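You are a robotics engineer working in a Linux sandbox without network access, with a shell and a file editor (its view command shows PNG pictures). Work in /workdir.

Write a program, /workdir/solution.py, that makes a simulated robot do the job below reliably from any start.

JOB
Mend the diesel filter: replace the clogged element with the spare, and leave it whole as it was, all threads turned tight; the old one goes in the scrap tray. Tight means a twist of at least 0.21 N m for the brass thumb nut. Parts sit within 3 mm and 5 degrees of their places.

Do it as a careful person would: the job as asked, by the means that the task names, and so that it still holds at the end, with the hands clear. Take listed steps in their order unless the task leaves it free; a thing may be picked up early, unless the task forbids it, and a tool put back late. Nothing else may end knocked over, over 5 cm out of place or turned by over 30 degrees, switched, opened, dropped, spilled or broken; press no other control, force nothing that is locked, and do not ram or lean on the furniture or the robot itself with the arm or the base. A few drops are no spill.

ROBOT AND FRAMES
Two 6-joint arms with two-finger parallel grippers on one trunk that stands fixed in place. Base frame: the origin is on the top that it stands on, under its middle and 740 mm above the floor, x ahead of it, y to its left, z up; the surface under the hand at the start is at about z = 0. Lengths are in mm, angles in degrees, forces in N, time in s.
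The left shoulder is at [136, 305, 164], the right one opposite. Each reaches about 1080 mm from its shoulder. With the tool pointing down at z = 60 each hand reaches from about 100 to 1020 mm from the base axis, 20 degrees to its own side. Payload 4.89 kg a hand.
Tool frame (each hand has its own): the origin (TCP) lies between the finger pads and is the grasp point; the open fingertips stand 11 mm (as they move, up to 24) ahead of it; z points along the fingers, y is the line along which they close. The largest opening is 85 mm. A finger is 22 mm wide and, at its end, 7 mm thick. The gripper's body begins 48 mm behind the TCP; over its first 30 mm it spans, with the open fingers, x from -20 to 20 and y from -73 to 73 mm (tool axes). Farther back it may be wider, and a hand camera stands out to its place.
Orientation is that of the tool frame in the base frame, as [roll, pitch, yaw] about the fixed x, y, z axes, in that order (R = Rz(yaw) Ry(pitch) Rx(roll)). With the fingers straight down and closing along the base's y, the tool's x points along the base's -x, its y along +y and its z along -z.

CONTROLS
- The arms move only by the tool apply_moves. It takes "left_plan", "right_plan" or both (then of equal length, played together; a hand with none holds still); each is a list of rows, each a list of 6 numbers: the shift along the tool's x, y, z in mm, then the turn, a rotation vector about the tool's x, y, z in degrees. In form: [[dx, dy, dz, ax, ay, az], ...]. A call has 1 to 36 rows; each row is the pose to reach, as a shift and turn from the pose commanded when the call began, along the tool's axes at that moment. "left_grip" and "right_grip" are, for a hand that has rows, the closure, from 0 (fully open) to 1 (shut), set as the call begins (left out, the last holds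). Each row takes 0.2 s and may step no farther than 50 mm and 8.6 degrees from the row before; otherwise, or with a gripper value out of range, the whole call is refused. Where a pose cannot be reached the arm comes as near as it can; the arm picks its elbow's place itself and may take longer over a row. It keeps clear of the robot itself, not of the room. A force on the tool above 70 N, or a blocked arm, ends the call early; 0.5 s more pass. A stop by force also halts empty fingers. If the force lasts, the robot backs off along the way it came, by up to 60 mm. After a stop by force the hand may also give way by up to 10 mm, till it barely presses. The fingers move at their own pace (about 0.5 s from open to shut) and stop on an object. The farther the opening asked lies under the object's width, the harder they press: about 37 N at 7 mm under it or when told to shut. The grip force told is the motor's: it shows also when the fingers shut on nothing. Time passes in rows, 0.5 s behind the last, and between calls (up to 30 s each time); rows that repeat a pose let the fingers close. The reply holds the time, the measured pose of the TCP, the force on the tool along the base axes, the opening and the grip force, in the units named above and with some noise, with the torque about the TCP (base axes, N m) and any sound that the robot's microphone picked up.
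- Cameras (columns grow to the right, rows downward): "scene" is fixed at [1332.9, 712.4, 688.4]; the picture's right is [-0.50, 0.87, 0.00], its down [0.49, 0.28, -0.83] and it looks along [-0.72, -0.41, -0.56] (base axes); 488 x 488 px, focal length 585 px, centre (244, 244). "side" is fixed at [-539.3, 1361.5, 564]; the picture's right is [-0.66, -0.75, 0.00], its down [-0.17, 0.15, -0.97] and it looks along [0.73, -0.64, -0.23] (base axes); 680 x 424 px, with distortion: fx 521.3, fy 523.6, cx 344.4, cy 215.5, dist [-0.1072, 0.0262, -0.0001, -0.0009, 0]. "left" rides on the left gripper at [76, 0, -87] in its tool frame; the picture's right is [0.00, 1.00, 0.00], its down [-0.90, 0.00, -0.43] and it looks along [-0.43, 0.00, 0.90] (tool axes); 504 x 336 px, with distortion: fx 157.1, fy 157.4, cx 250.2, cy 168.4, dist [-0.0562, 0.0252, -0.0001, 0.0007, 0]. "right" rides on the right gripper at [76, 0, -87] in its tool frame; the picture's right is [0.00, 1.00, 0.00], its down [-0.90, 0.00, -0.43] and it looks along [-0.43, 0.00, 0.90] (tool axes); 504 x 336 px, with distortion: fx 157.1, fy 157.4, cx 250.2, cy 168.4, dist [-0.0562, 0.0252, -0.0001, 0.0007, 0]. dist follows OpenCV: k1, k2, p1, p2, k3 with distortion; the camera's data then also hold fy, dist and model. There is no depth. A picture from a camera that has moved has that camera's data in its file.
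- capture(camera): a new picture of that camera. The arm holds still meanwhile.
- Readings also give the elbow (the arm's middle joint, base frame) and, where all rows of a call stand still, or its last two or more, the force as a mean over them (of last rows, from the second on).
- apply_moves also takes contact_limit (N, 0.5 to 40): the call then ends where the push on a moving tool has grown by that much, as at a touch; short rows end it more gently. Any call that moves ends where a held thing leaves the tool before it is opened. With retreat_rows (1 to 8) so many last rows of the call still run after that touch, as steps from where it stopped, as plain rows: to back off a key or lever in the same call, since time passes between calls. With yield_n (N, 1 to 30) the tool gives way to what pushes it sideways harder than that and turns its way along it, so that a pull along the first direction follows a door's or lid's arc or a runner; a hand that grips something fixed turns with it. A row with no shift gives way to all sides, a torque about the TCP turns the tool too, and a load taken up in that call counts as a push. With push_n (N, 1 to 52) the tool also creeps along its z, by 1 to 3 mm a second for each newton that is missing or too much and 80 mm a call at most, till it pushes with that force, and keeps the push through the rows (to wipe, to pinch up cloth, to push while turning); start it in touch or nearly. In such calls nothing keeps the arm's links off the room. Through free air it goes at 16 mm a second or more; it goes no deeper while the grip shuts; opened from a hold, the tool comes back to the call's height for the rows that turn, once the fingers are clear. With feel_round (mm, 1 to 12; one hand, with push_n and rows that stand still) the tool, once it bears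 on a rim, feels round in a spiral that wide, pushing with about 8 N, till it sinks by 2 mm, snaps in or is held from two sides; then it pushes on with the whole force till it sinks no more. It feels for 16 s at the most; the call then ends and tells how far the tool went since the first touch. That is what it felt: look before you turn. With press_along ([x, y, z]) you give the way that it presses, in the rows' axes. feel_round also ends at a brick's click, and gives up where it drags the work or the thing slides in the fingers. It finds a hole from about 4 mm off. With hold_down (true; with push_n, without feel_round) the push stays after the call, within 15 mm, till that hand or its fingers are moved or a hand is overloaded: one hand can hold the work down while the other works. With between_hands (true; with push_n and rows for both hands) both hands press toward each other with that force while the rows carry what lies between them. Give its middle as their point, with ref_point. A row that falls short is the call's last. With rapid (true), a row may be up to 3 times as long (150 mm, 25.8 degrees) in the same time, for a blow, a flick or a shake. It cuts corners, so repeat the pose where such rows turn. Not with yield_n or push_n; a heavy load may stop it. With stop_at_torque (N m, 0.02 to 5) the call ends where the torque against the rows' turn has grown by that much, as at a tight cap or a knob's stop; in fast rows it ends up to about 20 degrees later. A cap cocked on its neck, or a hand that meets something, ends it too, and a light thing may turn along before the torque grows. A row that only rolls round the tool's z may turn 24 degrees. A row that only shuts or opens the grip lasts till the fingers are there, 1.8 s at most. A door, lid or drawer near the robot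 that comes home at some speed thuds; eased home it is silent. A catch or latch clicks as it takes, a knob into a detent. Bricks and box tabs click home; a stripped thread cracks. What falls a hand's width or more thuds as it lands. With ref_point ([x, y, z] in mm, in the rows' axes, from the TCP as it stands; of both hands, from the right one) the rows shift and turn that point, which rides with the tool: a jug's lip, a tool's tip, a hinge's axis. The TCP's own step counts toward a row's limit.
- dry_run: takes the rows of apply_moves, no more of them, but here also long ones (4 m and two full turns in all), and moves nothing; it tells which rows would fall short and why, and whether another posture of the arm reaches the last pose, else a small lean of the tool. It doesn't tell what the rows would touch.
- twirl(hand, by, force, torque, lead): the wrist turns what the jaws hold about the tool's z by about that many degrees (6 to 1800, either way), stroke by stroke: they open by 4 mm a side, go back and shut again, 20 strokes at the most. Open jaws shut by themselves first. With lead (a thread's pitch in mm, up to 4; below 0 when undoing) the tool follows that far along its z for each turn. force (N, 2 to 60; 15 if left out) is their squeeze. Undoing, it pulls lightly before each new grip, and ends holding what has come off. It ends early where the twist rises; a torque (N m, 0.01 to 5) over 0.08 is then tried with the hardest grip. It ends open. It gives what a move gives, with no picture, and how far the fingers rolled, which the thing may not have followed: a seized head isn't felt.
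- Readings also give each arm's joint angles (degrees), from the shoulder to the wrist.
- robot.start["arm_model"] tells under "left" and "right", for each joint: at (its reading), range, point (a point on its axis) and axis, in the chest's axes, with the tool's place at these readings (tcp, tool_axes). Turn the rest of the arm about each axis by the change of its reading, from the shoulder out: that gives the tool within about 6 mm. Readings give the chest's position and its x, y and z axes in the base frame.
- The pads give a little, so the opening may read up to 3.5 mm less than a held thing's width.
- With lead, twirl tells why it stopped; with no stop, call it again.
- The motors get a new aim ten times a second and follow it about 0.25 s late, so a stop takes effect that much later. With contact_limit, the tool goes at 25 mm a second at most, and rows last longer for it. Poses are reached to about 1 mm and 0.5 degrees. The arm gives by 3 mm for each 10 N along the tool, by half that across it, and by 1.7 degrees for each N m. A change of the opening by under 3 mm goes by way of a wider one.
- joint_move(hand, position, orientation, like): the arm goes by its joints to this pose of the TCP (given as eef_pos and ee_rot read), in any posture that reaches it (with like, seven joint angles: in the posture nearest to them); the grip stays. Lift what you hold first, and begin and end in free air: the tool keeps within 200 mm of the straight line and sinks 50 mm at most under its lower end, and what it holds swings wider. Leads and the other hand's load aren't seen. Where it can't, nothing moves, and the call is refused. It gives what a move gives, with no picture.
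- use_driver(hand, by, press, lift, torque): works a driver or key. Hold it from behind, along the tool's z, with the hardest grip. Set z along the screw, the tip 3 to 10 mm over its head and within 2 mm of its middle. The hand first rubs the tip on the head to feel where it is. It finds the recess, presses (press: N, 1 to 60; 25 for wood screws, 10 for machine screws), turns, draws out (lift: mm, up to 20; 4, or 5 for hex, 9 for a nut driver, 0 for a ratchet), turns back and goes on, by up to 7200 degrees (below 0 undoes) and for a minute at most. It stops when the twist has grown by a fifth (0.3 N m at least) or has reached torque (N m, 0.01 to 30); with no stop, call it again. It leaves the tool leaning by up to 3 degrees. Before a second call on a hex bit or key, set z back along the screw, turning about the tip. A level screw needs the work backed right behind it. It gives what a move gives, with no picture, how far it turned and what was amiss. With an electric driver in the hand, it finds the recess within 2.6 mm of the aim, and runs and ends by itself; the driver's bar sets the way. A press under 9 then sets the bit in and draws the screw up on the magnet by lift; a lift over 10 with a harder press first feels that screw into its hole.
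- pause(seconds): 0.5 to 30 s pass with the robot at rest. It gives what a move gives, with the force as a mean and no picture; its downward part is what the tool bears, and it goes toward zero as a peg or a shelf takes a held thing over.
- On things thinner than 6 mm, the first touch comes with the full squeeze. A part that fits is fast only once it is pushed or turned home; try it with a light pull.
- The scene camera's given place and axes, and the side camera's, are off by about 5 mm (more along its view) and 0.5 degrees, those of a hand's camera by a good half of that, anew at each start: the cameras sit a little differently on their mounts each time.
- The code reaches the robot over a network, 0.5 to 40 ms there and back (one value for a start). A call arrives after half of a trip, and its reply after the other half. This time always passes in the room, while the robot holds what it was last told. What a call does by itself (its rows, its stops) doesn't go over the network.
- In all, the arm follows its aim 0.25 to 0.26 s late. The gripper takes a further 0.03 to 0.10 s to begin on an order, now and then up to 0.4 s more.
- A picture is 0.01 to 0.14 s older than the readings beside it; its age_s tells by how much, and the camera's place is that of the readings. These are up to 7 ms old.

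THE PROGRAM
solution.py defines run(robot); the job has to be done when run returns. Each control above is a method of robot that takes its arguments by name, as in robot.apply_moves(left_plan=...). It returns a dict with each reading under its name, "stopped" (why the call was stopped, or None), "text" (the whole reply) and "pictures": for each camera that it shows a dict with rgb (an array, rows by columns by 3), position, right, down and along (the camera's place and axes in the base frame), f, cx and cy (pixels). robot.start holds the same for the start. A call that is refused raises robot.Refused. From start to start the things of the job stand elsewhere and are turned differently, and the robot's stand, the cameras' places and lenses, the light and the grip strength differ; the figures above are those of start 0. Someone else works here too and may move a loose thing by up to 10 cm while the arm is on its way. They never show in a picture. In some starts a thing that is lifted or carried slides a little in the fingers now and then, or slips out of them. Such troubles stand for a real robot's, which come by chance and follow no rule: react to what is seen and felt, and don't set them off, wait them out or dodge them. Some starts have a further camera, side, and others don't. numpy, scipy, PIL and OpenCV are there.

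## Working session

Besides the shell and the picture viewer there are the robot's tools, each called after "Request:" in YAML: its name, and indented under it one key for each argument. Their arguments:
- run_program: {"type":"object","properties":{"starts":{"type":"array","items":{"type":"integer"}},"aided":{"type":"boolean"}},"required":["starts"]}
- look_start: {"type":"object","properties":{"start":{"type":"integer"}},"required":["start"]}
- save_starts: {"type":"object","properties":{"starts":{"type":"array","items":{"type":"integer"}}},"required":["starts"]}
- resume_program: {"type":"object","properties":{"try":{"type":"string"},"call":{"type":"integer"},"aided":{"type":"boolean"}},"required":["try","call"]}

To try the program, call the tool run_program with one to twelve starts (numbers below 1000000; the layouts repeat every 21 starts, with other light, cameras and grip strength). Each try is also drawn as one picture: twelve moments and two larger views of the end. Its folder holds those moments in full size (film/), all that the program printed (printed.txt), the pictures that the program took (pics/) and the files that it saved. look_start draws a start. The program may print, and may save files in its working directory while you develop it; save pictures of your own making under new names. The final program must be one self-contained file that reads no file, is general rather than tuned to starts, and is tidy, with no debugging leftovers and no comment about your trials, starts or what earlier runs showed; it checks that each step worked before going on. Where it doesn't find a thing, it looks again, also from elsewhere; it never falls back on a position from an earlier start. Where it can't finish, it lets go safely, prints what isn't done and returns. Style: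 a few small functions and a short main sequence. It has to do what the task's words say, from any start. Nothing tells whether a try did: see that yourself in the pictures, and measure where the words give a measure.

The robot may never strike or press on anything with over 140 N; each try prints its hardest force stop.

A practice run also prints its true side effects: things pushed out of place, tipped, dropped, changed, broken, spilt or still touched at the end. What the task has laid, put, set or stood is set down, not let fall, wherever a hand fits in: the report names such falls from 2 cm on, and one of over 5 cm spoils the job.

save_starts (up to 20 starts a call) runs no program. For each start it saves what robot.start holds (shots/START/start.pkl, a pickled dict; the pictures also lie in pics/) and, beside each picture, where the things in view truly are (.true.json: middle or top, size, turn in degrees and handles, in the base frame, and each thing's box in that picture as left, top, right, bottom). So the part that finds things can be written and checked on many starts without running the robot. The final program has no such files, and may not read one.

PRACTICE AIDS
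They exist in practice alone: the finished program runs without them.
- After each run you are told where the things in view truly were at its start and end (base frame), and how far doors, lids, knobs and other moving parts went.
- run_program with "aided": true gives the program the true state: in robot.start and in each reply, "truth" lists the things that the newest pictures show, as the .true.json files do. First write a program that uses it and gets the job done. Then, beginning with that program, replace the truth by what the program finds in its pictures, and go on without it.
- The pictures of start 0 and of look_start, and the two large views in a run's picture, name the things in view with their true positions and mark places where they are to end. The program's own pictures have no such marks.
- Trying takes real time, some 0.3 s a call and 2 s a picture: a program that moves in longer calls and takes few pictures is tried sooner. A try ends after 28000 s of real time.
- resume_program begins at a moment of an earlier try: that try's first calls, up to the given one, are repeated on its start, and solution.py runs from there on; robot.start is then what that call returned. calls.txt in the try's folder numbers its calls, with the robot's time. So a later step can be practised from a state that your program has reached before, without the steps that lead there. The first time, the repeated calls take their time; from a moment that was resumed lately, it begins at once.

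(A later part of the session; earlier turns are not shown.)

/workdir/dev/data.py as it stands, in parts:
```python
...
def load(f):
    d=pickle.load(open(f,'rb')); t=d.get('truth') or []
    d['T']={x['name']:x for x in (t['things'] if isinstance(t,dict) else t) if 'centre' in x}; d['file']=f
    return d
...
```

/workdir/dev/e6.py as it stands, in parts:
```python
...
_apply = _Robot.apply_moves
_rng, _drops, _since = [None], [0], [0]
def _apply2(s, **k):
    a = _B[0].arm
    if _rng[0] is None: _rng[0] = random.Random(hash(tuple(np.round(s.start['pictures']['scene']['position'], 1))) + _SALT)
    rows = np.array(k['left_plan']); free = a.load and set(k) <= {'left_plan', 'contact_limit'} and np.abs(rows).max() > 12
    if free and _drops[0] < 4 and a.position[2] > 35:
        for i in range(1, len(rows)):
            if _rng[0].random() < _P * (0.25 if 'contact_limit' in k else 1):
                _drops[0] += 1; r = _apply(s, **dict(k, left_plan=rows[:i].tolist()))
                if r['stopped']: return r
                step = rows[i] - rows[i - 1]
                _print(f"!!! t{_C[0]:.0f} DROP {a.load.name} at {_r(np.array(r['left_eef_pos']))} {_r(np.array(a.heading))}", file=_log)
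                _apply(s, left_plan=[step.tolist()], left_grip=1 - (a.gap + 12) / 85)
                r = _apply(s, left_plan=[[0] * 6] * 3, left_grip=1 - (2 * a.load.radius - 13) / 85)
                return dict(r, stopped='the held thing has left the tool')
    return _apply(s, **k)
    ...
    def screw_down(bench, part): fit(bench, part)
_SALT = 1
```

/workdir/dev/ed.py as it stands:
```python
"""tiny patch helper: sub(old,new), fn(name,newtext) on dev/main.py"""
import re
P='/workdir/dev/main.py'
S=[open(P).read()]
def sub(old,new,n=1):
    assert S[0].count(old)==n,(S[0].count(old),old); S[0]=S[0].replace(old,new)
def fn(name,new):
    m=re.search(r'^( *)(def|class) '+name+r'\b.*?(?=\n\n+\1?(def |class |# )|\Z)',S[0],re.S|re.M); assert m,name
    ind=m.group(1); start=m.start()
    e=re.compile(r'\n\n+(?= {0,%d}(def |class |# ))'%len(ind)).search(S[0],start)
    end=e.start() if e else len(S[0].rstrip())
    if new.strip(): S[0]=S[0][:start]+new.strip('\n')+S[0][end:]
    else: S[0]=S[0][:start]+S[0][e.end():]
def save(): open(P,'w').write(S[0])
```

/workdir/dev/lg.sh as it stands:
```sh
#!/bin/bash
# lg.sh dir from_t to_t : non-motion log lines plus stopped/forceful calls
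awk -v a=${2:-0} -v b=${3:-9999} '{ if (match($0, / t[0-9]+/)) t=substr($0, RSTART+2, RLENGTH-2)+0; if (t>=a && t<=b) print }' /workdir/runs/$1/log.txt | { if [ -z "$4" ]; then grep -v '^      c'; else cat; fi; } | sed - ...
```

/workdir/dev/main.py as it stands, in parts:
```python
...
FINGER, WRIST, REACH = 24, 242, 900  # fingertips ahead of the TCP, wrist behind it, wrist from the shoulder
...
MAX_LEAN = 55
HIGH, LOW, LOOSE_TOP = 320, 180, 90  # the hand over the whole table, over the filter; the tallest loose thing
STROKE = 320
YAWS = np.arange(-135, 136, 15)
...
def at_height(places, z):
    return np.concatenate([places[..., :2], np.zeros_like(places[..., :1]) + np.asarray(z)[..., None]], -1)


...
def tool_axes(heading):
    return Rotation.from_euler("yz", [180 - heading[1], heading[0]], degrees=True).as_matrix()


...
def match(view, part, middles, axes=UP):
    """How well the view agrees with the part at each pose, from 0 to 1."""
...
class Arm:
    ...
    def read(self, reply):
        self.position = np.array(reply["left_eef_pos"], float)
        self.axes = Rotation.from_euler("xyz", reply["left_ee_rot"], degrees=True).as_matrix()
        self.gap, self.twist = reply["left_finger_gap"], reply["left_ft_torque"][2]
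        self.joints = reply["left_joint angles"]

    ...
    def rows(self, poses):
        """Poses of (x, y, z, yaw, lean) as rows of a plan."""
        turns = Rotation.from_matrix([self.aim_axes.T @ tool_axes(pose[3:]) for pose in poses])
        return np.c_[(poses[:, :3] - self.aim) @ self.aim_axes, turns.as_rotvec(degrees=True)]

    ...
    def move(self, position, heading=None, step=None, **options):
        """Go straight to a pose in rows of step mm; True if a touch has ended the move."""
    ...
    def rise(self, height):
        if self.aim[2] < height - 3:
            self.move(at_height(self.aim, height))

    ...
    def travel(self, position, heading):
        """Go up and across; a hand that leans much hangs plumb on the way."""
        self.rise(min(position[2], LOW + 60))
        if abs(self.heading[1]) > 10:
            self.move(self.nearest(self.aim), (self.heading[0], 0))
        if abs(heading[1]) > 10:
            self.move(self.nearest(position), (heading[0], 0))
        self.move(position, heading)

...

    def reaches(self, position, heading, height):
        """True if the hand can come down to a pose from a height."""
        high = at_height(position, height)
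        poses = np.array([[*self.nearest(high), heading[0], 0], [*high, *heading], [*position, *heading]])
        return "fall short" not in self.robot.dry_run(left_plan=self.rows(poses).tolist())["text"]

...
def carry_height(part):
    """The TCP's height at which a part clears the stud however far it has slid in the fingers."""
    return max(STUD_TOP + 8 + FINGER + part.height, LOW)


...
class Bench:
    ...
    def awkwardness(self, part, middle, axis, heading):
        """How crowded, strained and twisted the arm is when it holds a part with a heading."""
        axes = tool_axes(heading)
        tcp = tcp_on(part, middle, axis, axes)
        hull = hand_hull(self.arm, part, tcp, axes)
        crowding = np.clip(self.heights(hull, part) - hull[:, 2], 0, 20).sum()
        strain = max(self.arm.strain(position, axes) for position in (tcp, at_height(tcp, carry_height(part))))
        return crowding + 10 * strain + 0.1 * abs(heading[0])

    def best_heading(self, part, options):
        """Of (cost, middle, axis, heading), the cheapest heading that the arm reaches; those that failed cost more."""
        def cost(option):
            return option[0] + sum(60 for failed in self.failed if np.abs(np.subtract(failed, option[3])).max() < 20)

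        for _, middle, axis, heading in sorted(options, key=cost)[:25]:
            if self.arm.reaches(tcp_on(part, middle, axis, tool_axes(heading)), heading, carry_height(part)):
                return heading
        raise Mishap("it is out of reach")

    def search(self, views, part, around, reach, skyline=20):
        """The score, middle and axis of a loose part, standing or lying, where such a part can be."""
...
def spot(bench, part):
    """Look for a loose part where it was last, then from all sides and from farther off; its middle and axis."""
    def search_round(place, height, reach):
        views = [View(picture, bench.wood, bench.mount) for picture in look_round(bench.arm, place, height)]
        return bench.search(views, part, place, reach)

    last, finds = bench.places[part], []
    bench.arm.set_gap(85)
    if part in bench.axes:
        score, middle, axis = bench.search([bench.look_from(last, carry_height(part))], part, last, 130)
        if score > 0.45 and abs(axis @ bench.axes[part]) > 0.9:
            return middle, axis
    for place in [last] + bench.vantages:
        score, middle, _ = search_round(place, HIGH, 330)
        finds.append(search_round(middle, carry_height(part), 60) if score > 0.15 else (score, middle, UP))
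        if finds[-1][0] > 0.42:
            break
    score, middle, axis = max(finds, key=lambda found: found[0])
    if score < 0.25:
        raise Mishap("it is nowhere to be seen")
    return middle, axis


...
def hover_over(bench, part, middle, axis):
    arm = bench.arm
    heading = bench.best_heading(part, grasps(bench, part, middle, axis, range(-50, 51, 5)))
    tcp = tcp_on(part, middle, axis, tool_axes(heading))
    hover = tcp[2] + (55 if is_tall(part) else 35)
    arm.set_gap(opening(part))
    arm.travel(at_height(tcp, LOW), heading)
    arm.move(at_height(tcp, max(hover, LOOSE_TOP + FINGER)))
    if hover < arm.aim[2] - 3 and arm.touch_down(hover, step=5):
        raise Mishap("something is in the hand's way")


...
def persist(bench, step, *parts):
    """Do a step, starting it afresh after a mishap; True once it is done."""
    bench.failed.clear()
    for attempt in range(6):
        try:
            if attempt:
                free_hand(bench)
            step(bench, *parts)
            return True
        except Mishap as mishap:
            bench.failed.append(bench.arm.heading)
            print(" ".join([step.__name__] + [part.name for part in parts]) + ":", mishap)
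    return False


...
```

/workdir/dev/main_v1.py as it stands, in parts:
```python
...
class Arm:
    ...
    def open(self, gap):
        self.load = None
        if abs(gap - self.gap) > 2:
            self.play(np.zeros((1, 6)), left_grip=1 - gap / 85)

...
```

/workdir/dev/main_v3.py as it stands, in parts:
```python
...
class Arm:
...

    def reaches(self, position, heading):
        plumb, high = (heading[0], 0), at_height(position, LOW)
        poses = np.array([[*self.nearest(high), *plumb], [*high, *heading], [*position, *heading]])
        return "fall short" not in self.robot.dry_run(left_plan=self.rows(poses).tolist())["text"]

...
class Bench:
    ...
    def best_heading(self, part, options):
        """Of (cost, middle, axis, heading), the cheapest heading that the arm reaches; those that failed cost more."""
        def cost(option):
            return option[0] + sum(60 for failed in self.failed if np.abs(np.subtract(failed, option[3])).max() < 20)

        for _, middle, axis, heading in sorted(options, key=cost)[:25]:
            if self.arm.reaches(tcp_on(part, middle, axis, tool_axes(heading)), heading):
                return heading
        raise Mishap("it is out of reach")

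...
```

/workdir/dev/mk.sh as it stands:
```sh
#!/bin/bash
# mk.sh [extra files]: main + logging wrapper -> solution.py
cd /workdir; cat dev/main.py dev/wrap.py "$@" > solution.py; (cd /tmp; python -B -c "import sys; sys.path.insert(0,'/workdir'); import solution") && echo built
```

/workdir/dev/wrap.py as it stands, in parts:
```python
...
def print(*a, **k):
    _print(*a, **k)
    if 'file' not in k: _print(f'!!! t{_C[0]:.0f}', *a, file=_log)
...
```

```bash
cd /workdir; dev/lg.sh 018_start25 100 300 | head -70
```

```text
!!! t112 DROP thumb nut at [829.9 320.1 149.5] [-157.5 0]
!!! t115 put_aside thumb nut: it slipped out of the fingers
13 t131 feel_top  -> 137.50
13 t131 feel_on_stud thumb -> 127.10 TRUE [830, 320, 130] tilt 0
13 t144 free_spot thumb -> [542.1 280.3]
!!! t146 DROP thumb nut at [742.8 307.7 180] [2.9 -0.1]
!!! t148 put_aside thumb nut: it slipped out of the fingers
16 t157 search thumb -> (0.37 [740.7 249.4 9.8] [0 0 1]) TRUE [741, 249, 15] tilt 60
19 t163 search thumb -> (0.39 [740.9 254.3 15.7] [0.1 1 0]) TRUE [741, 249, 15] tilt 60
22 t170 search thumb -> (0.40 [741 249.8 9.8] [0 0 1]) TRUE [741, 249, 15] tilt 60
25 t176 search thumb -> (0.41 [740.8 253.2 15.7] [0.1 1 0]) TRUE [741, 249, 15] tilt 60
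28 t183 search thumb -> (0.32 [742.6 258.7 15.7] [0.2 1 0]) TRUE [741, 249, 15] tilt 60
31 t189 search thumb -> (0.38 [741.8 254.2 15.7] [0.2 1 0]) TRUE [741, 249, 15] tilt 60
34 t197 search thumb -> (0.18 [744.7 247.6 9.8] [0 0 1]) TRUE [741, 249, 15] tilt 60
37 t206 search thumb -> (0.39 [741 253.4 15.7] [0.1 1 0]) TRUE [741, 249, 15] tilt 60
37 t206 spot thumb -> ([740.8 253.2 15.7] [0.1 1 0]) TRUE [741, 249, 15] tilt 60
37 t206 best_heading thumb -> (83.41 -35)
!!! t213 put_aside thumb nut: something is in the hands way
38 t221 search thumb -> (0.60 [743 254 15.7] [0.2 1 0]) TRUE [741, 249, 15] tilt 60
38 t221 spot thumb -> ([743 254 15.7] [0.2 1 0]) TRUE [741, 249, 15] tilt 60
38 t221 best_heading thumb -> (-101.98 25)
!!! t233 put_aside thumb nut: the fingers have met something on the way down
40 t240 search thumb -> (0.54 [742.9 253.1 15.7] [0.2 1 0]) TRUE [741, 249, 15] tilt 59
40 t240 spot thumb -> ([742.9 253.1 15.7] [0.2 1 0]) TRUE [741, 249, 15] tilt 59
40 t240 best_heading thumb -> (-99.97 25)
41 t256 free_spot thumb -> [542.1 280.3]
42 t261 find_held thumb -> (0.55 [4.8 -0.3 21.2 64.9]) TRUE [541, 280, 156] tilt 29
42 t261 best_heading thumb -> (15 -55.00)
!!! t269 DROP thumb nut at [559.8 284.4 47.7] [15 -55]
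!!! t272 put_aside thumb nut: it slipped out of the fingers
!!! t278 Not done: put aside thumb nut
!!! t278 Not done: put aside cover
!!! t278 Not done: put aside pressure ring
!!! t278 Not done: scrap clogged element
!!! t278 Not done: fit spare element
!!! t278 Not done: fit pressure ring
!!! t278 Not done: fit cover
!!! t278 Not done: screw down thumb nut
```

```bash
cd /workdir; dev/lg.sh 018_start30 156 225 all | cut -c1-130 | head -75; dev/lg.sh 018_start32 100 420 | grep -v 'feel_top' | cut -c1-120 | head -60
```

```text
c104 t156.5 n3 [-0.1 -0 84.8 0 0 0]  at [516.7 273.5 93.6] F[0.2 0.3 -1.7] Tz -0.04 gap 32.5/41.6  
!!! t156 DROP thumb nut at [516.7 273.5 93.6] [0 -0.1]
c105 t157.2 n1 [-0 -0 28.3 -0 0 0] {g0.47} at [516.6 272.5 66.2] F[0.3 -0.8 -1.2] Tz -0.01 gap 44.8/0.1  
c106 t158.5 n3 [0 0 0 0 0 0] {g0.78} at [516.6 272.5 66.2] F[0 0.2 -0.4] Tz 0 gap 18/0  
!!! t158 put_aside thumb nut: it slipped out of the fingers
c107 t159.4 n1 [0 0 0 0 0 0] {g0.52} at [516.6 272.5 66.2] F[0.3 0.2 -0.2] Tz 0 gap 40.1/0  
c108 t160.5 n3 [-0 0.2 -113.8 0.1 0.1 0]  at [516.9 272 181.2] F[0.6 0.5 -0.6] Tz -0.01 gap 40.1/0  
c109 t161.7 n1 [0 0 0 0 0 0] {left_grip: 0} at [517 272 181.1] F[0.6 -0.9 0.2] Tz -0.01 gap 85.4/0.1  
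c110 t162.6 n2 [0.1 -0 -60 0 0 0]  at [517.4 272.7 241.1] F[0.4 -0.4 -0.3] Tz 0 gap 85.4/0  
c111 t163.5 n2 [0.1 -0 -80 -0 -0.1 0]  at [517.1 272.4 320.2] F[0.6 0.9 -0.6] Tz -0.02 gap 85.4/0  
c112 t164.2 n1 [0 0 0 0 0 1.8]  at [517.8 273.1 320.1] F[-0.1 0.4 0.1] Tz 0 gap 85.4/0  
c114 t165.9 n6 [0 0 0 0 0 -120]  at [517.4 272.8 320.1] F[0.4 -0.4 0.2] Tz 0.01 gap 85.4/0.1  
c116 t168.6 n11 [0 0 0 0 0 239.9]  at [517.4 272.7 319.9] F[0.2 0.4 -0.1] Tz -0.02 gap 85.4/0.1  
17 t169 search thumb -> (0.58 [516 273.8 9.8] [0 0 1]) TRUE [517, 273, 8] tilt 0
c118 t170.7 n4 [0.8 -1.2 140 0 -0 0]  at [517 273.7 178.8] F[-0.4 -0.5 0] Tz -0.01 gap 85.4/0.1  
c119 t171.4 n1 [0 0 0 0 0 -0.1]  at [517.1 273.6 179.2] F[-0.1 0.5 0] Tz 0 gap 85.4/0  
c121 t173.3 n6 [0 0 0 0 0 -120.1]  at [516.6 273.9 179.5] F[0.2 1 0.1] Tz 0 gap 85.4/0  
c123 t175.1 n6 [0 0 0 0 0 -119.9]  at [516.1 274.4 180.2] F[-0.9 -0.3 0.4] Tz 0 gap 85.4/0.1  
20 t175 search thumb -> (0.63 [516 273.4 9.8] [0 0 1]) TRUE [517, 273, 8] tilt 0
20 t175 spot thumb -> ([516 273.4 9.8] [0 0 1]) TRUE [517, 273, 8] tilt 0
20 t175 best_heading thumb -> (-30 0)
c125 t176.7 n1 [0 0 0 0 0 0] {g0.37} at [516.1 274.5 179.7] F[0.1 -1.3 0.3] Tz -0.01 gap 53.3/0.1  
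c126 t181 n19 [0.4 0.2 0 0 -0 148.4]  at [516.6 274.5 180.2] F[-0.6 0.7 0] Tz -0.02 gap 53.3/0  
c127 t181.9 n2 [0 0 66 -0 -0 -0]  at [516.6 273.8 114.2] F[0.1 -0.5 0] Tz 0 gap 53.3/0  
c128 t184.6 n11 [0 0 52 -0 0 -0] {cl: 3} at [516.8 273.6 61.4] F[0.3 0 -0.3] Tz -0.02 gap 53.3/0  
c130 t185.6 n1 [0 0 0 0 0 0] {left_grip: 0} at [516.9 273.6 61.5] F[-0.5 0.4 0] Tz 0 gap 85.5/0.1  
c131 t186.7 n3 [-0 -0 -118 -0 0 -0]  at [516.5 273.6 179.5] F[0 0.3 -0.7] Tz 0.03 gap 85.5/0.2  
c132 t188 n4 [0 0 0 -0 0 -30]  at [516.4 273.6 179.7] F[0.3 0 0.1] Tz 0.03 gap 85.5/0  
22 t188 search thumb -> (0.66 [599.1 230.3 9.8] [0 0 1]) TRUE [599, 231, 8] tilt 0
22 t188 spot thumb -> ([599.1 230.3 9.8] [0 0 1]) TRUE [599, 231, 8] tilt 0
22 t188 best_heading thumb -> (-60 5)
c134 t189.2 n1 [0 0 0 0 0 0] {g0.37} at [516.4 273.6 179.7] F[1.4 -0.4 0] Tz 0 gap 53.3/0  
c135 t191.3 n8 [-82.3 -41.7 0 2.6 -4.5 60]  at [598.4 232.3 179.2] F[-1.1 0.3 -0.4] Tz 0.04 gap 53.3/0  
c136 t192.2 n2 [5.8 -0 65.7 0 0 0]  at [598 231.8 113.3] F[0.1 0.3 0.9] Tz -0.01 gap 53.3/0  
c137 t194.9 n11 [4.5 -0 51.9 0 0 0] {cl: 3} at [599 232.1 62.4] F[0.5 0.2 0.7] Tz 0.01 gap 53.3/0  
c139 t196.9 n7 [3.1 -0 34.9 0 0 0] {cl: 4} at [599.3 232.1 26.5] F[0 0.1 0.1] Tz 0 gap 53.3/0.1  
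c140 t197.6 n1 [0.2 -1.2 -0.3 -0 0 0]  at [597.7 232 27.5] F[0.4 -0.1 -0.3] Tz -0.02 gap 53.3/0.1  
c141 t198.5 n1 [0 0 0 0 0 0] {g0.78} at [597.7 232 27.5] F[0.9 0.1 0] Tz -0.02 gap 32/42.2  
c142 t199.4 n2 [-1.3 0 -14.9 0 0 0]  at [597.5 232 42.3] F[-0.2 -0.4 -0.8] Tz 0 gap 32/41.8  
23 t199 free_spot thumb -> [517.6 272.3]
c143 t200.9 n5 [-12 0 -137.2 -0 0 0]  at [598.3 231.9 180.1] F[1.1 1.6 -0.6] Tz 0.02 gap 32/42  
c144 t202.1 n3 [75 -48.4 -6.6 -0 -0 -0]  at [517.4 272.8 180] F[0.6 0 -0.6] Tz -0.03 gap 32/42  
24 t202 find_held thumb -> (0.56 [-0.9 -0.5 12.4 -5]) TRUE [518, 271, 160] tilt 0
24 t202 best_heading thumb -> (-30 5.00)
c146 t203.4 n4 [1.7 -1 -0.1 -2.6 0 -29.9]  at [516 273.6 179.6] F[-0.6 -0.1 -0.9] Tz 0.01 gap 32/41.8  
c147 t204.7 n4 [9.8 -0 112.1 -0 0 -0]  at [516.6 273.4 67.4] F[0.1 -0.1 -0.6] Tz 0.02 gap 32/42  
c148 t206.6 n7 [2.8 -0 31.9 -0 -0 -0] {cl: 3} at [516.5 274 35.1] F[-0.3 0.4 -0.6] Tz 0 gap 32/41.7  
c149 t208.3 n8 [1.4 -0 15.9 -0 0 -0] {cl: 3} at [516.2 274.2 27.5] F[-0.8 0.4 -0.6] Tz -0.03 gap 32/41.8 STOP 6 
c150 t209.2 n1 [0 0 0 0 0 0] {g0.37} at [516.2 274.2 27.4] F[0.5 1.1 -0.1] Tz 0.02 gap 54.1/0.1  
c151 t210.1 n2 [-5.1 -0 -59.8 -0 -0.1 -0.3]  at [515.9 274.5 88.3] F[0 -0.1 0.7] Tz -0.02 gap 54.1/0  
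c152 t211.2 n3 [-8.1 -0 -92.1 -0 -0 0]  at [515.6 275.1 180.7] F[0.3 0 0] Tz -0.02 gap 54.1/0.1  
c153 t212.5 n4 [-2.1 -1 0.2 -1.3 4.9 -30]  at [517.2 272 180] F[-0.9 0.1 0.3] Tz 0 gap 54.1/0.1  
c154 t213.4 n2 [0 0 66 -0 0 0]  at [516.9 273 113.8] F[0 -0.4 0.6] Tz 0.02 gap 54.1/0  
c155 t214.5 n1 [0 0 0 0 0 0] {g0.72} at [516.9 273 114] F[0.7 -0.2 -0.3] Tz 0.01 gap 23/0  
c156 t218.5 n17 [0 0 83 0 -0 0] {cl: 3} at [517.9 272.1 38.8] F[-0.4 0 1.1] Tz 0 gap 23/0.1 STOP 17 
c157 t219.2 n1 [-0 -0 -10 -0 0.1 0]  at [518.2 271.9 48.7] F[0 0.5 0.6] Tz 0.03 gap 23/0.1  
24 t219 feel_top  -> 14.80
25 t219 search thumb -> (0.46 [517.5 273.3 9.8] [0 0 1]) TRUE [518, 273, 8] tilt 0
c159 t220.5 n1 [0 0 0 0 0 0] {g0.05} at [518.3 271.9 48.7] F[0.5 0.6 -0.2] Tz -0.01 gap 80/0  
c160 t222 n5 [-0 -0 -191.2 -0 -0 -0]  at [517.9 271.5 240.4] F[-0.1 -0.9 -0.6] Tz -0.01 gap 80/0  
c161 t224.1 n8 [-311.7 48.2 -1 0 0 0]  at [830.2 322.3 241.6] F[-0.2 -1 -0.3] Tz 0 gap 80/0  
c163 t225.2 n1 [0 0 0 0 0 0] {g0.72} at [829.7 321.8 241.3] F[-0.7 0.3 -0.7] Tz 0.01 gap 22.7/0  
c164 t225.9 n1 [0.1 -1.1 -0 0 0 0]  at [829.6 320.4 241.4] F[-0.2 0.3 0.4] Tz 0.03 gap 22.7/0  
!!! t101 put_aside thumb nut: it slipped out of the fingers
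14 t114 feel_on_stud thumb -> 122.40 TRUE [830, 320, 125] tilt 0
!!! t152 DROP thumb nut at [829.9 320 147.1] [-157.5 0]
!!! t155 put_aside thumb nut: it slipped out of the fingers
15 t169 feel_on_stud thumb -> 126.00 TRUE [830, 320, 129] tilt 0
15 t192 free_spot thumb -> [486.1 288.2]
16 t196 find_held thumb -> (0.55 [-0 0 11.7 -0.1]) TRUE [487, 289, 161] tilt 0
16 t196 best_heading thumb -> (0 0.10)
!!! t198 put_aside thumb nut: it slipped out of the fingers
19 t208 search thumb -> (0.54 [487.8 287.9 9.8] [0 0 1]) TRUE [487, 288, 8] tilt 0
22 t214 search thumb -> (0.60 [487.4 287.9 9.8] [0 0 1]) TRUE [487, 288, 8] tilt 0
22 t214 spot thumb -> ([487.4 287.9 9.8] [0 0 1]) TRUE [487, 288, 8] tilt 0
22 t214 best_heading thumb -> (-30 0)
23 t227 free_spot thumb -> [486.1 288.2]
24 t229 find_held thumb -> (0.51 [-0.1 0.2 12.3 0.1]) TRUE [487, 288, 162] tilt 1
24 t229 best_heading thumb -> (-30 -0.10)
25 t246 search thumb -> (0.44 [485.3 288.7 9.8] [0 0 1]) TRUE [485, 289, 8] tilt 0
26 t260 feel_on_stud cover -> 35.90 TRUE [830, 320, 76] tilt 0
26 t267 free_spot cover -> [494.1 416.2]
27 t271 find_held cover -> (0.57 [0.1 0.1 -10 -0.8]) TRUE [494, 417, 211] tilt 0
27 t271 best_heading cover -> (0 0.10)
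28 t279 search cover -> (0.64 [494.2 418.2 40] [0 0 1]) TRUE [494, 418, 41] tilt 0
29 t288 feel_on_stud pressure -> 99.20 TRUE [830, 320, 105] tilt 0
29 t293 free_spot pressure -> [390.1 336.2]
30 t297 find_held pressure -> (0.47 [-0.8 0.3 13.3 0]) TRUE [390, 335, 162] tilt 0
30 t297 best_heading pressure -> (0 0.00)
!!! t302 put_aside pressure ring: it slipped out of the fingers
33 t312 search pressure -> (0.60 [391.7 331.4 5.8] [0 0 1]) TRUE [392, 332, 6] tilt 0
36 t318 search pressure -> (0.56 [391.8 331.9 5.8] [0 0 1]) TRUE [392, 332, 6] tilt 0
36 t318 spot pressure -> ([391.8 331.9 5.8] [0 0 1]) TRUE [392, 332, 6] tilt 0
36 t318 best_heading pressure -> (-30 -10)
37 t330 free_spot pressure -> [390.1 336.2]
38 t333 find_held pressure -> (0.45 [0.4 0.2 16.1 10.1]) TRUE [392, 336, 159] tilt 10
38 t333 best_heading pressure -> (-30 -10.10)
!!! t336 put_aside pressure ring: it slipped out of the fingers
41 t348 search pressure -> (0.61 [388.4 336.9 5.8] [0 0 1]) TRUE [388, 337, 6] tilt 0
44 t354 search pressure -> (0.58 [388.4 337.1 5.8] [0 0 1]) TRUE [388, 337, 6] tilt 0
44 t354 spot pressure -> ([388.4 337.1 5.8] [0 0 1]) TRUE [388, 337, 6] tilt 0
44 t354 best_heading pressure -> (-60 -10)
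45 t366 free_spot pressure -> [390.1 336.2]
46 t369 find_held pressure -> (0.47 [0.6 0.2 15.2 10.1]) TRUE [391, 336, 160] tilt 10
46 t369 best_heading pressure -> (-60 -10.10)
!!! t374 put_aside pressure ring: it slipped out of the fingers
49 t385 search pressure -> (0.58 [390.5 335.5 5.8] [0 0 1]) TRUE [390, 335, 6] tilt 0
52 t391 search pressure -> (0.58 [390.3 335.5 5.8] [0 0 1]) TRUE [390, 335, 6] tilt 0
52 t391 spot pressure -> ([390.3 335.5 5.8] [0 0 1]) TRUE [390, 335, 6] tilt 0
52 t391 best_heading pressure -> (60 10)
53 t406 free_spot pressure -> [390.1 336.2]
54 t408 find_held pressure -> (0.68 [0.5 -0.2 15.3 -10.4]) TRUE [388, 335, 158] tilt 10
54 t408 best_heading pressure -> (75 10.40)
55 t417 search pressure -> (0.60 [389.4 335.6 5.8] [0 0 1]) TRUE [389, 335, 6] tilt 0
```

```bash
cd /workdir; cat > /tmp/p.py <<'EOF'
import sys; sys.path.insert(0,'/workdir/dev')
from ed import *
sub('''HIGH, LOW, LOOSE_TOP = 320, 180, 90  # the hand over the whole table, over the filter; the tallest loose thing
''','''HIGH, TURNING, LOW = 320, 240, 180  # the TCP with the hand over the whole table, the camera so, the hand over the stud
LOOSE_TOP = 90  # of the tallest loose thing
''')
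sub('self.rise(min(position[2], LOW + 60))','self.rise(min(position[2], TURNING))')
sub('''    def reaches(self, position, heading, height):
        """True if the hand can come down to a pose from a height."""
        high = at_height(position, height)
''','''    def reaches(self, position, heading):
        """True if the hand can come down to a pose from above."""
        high = at_height(position, TURNING)
''')
sub('tool_axes(heading)), heading, carry_height(part)):','tool_axes(heading)), heading):')
sub('(tcp, at_height(tcp, carry_height(part)))','(tcp, at_height(tcp, TURNING))')
sub('STUD_TOP + 8 + FINGER + part.height','STUD_TOP + 7 + FINGER + part.height')
sub('search_round(middle, carry_height(part), 60)','search_round(middle, TURNING, 60)')
sub('''    arm.travel(at_height(tcp, LOW), heading)
    arm.move(at_height(tcp, max(hover''','''    arm.travel(at_height(tcp, TURNING), heading)
    arm.move(at_height(tcp, max(hover''')
sub('for attempt in range(6):','for attempt in range(10):')
save()
EOF
python /tmp/p.py; awk 'length>120' dev/main.py
python - <<'EOF'
s=open('/workdir/dev/e6.py').read()
s=s.replace("np.abs(rows).max() > 12","np.abs(rows[:, :3]).max() > 25").replace("_drops[0] < 4 and","_count.get(a.load.name, 0) < 2 and").replace("_drops[0] += 1;","_count[a.load.name] = _count.get(a.load.name, 0) + 1;").replace("_rng, _drops, _since = [None], [0], [0]","_rng, _count = [None], {}").replace("0.035","0.04").replace("_SALT = 1","_SALT = 2")
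open('/workdir/dev/e6.py','w').write(s)
EOF
dev/mk.sh dev/e6.py
cat > dev/drops.py <<'EOF'
"""one line per loss of a part: where it was let go, where it came to lie, mishaps that followed"""
import sys,re,glob
for f in sorted(glob.glob(f'/workdir/runs/{sys.argv[1]}_*/log.txt')):
    L=[l for l in open(f) if not l.startswith('      c')]; out=[]; want=None
    for l in L:
        if l.startswith('!!!'):
            m=re.match(r'!!! (t\d+) DROP (\w+).* at \[(\d+)\S* (\d+)\S* (\d+)',l)
            if m: out.append(f"\n  {m[1]} {m[2]} @{m[3]},{m[4]},{m[5]}"); want='drop'; continue
            if 'slipped' in l:
                if want!='drop': out.append(f"\n  {l.split()[1]} REAL {l.split()[3]}")
                want='seen'
            else: out.append(' | '+l.split(' ',2)[1]+l.split(':',1)[1].rstrip()[:34])
        elif want=='seen' and 'TRUE' in l:
            m=re.search(r'TRUE (\[.*?\]) tilt (\S+)',l); out.append(f" -> {m[1].replace('.0','').replace(' ','')} {m[2].replace('.0','')}°"); want=None
        elif 'Error' in l or 'Traceback' in l: out.append(' '+l)
    print(f.split('/')[-2],''.join(out))
EOF
```

```text
built
```

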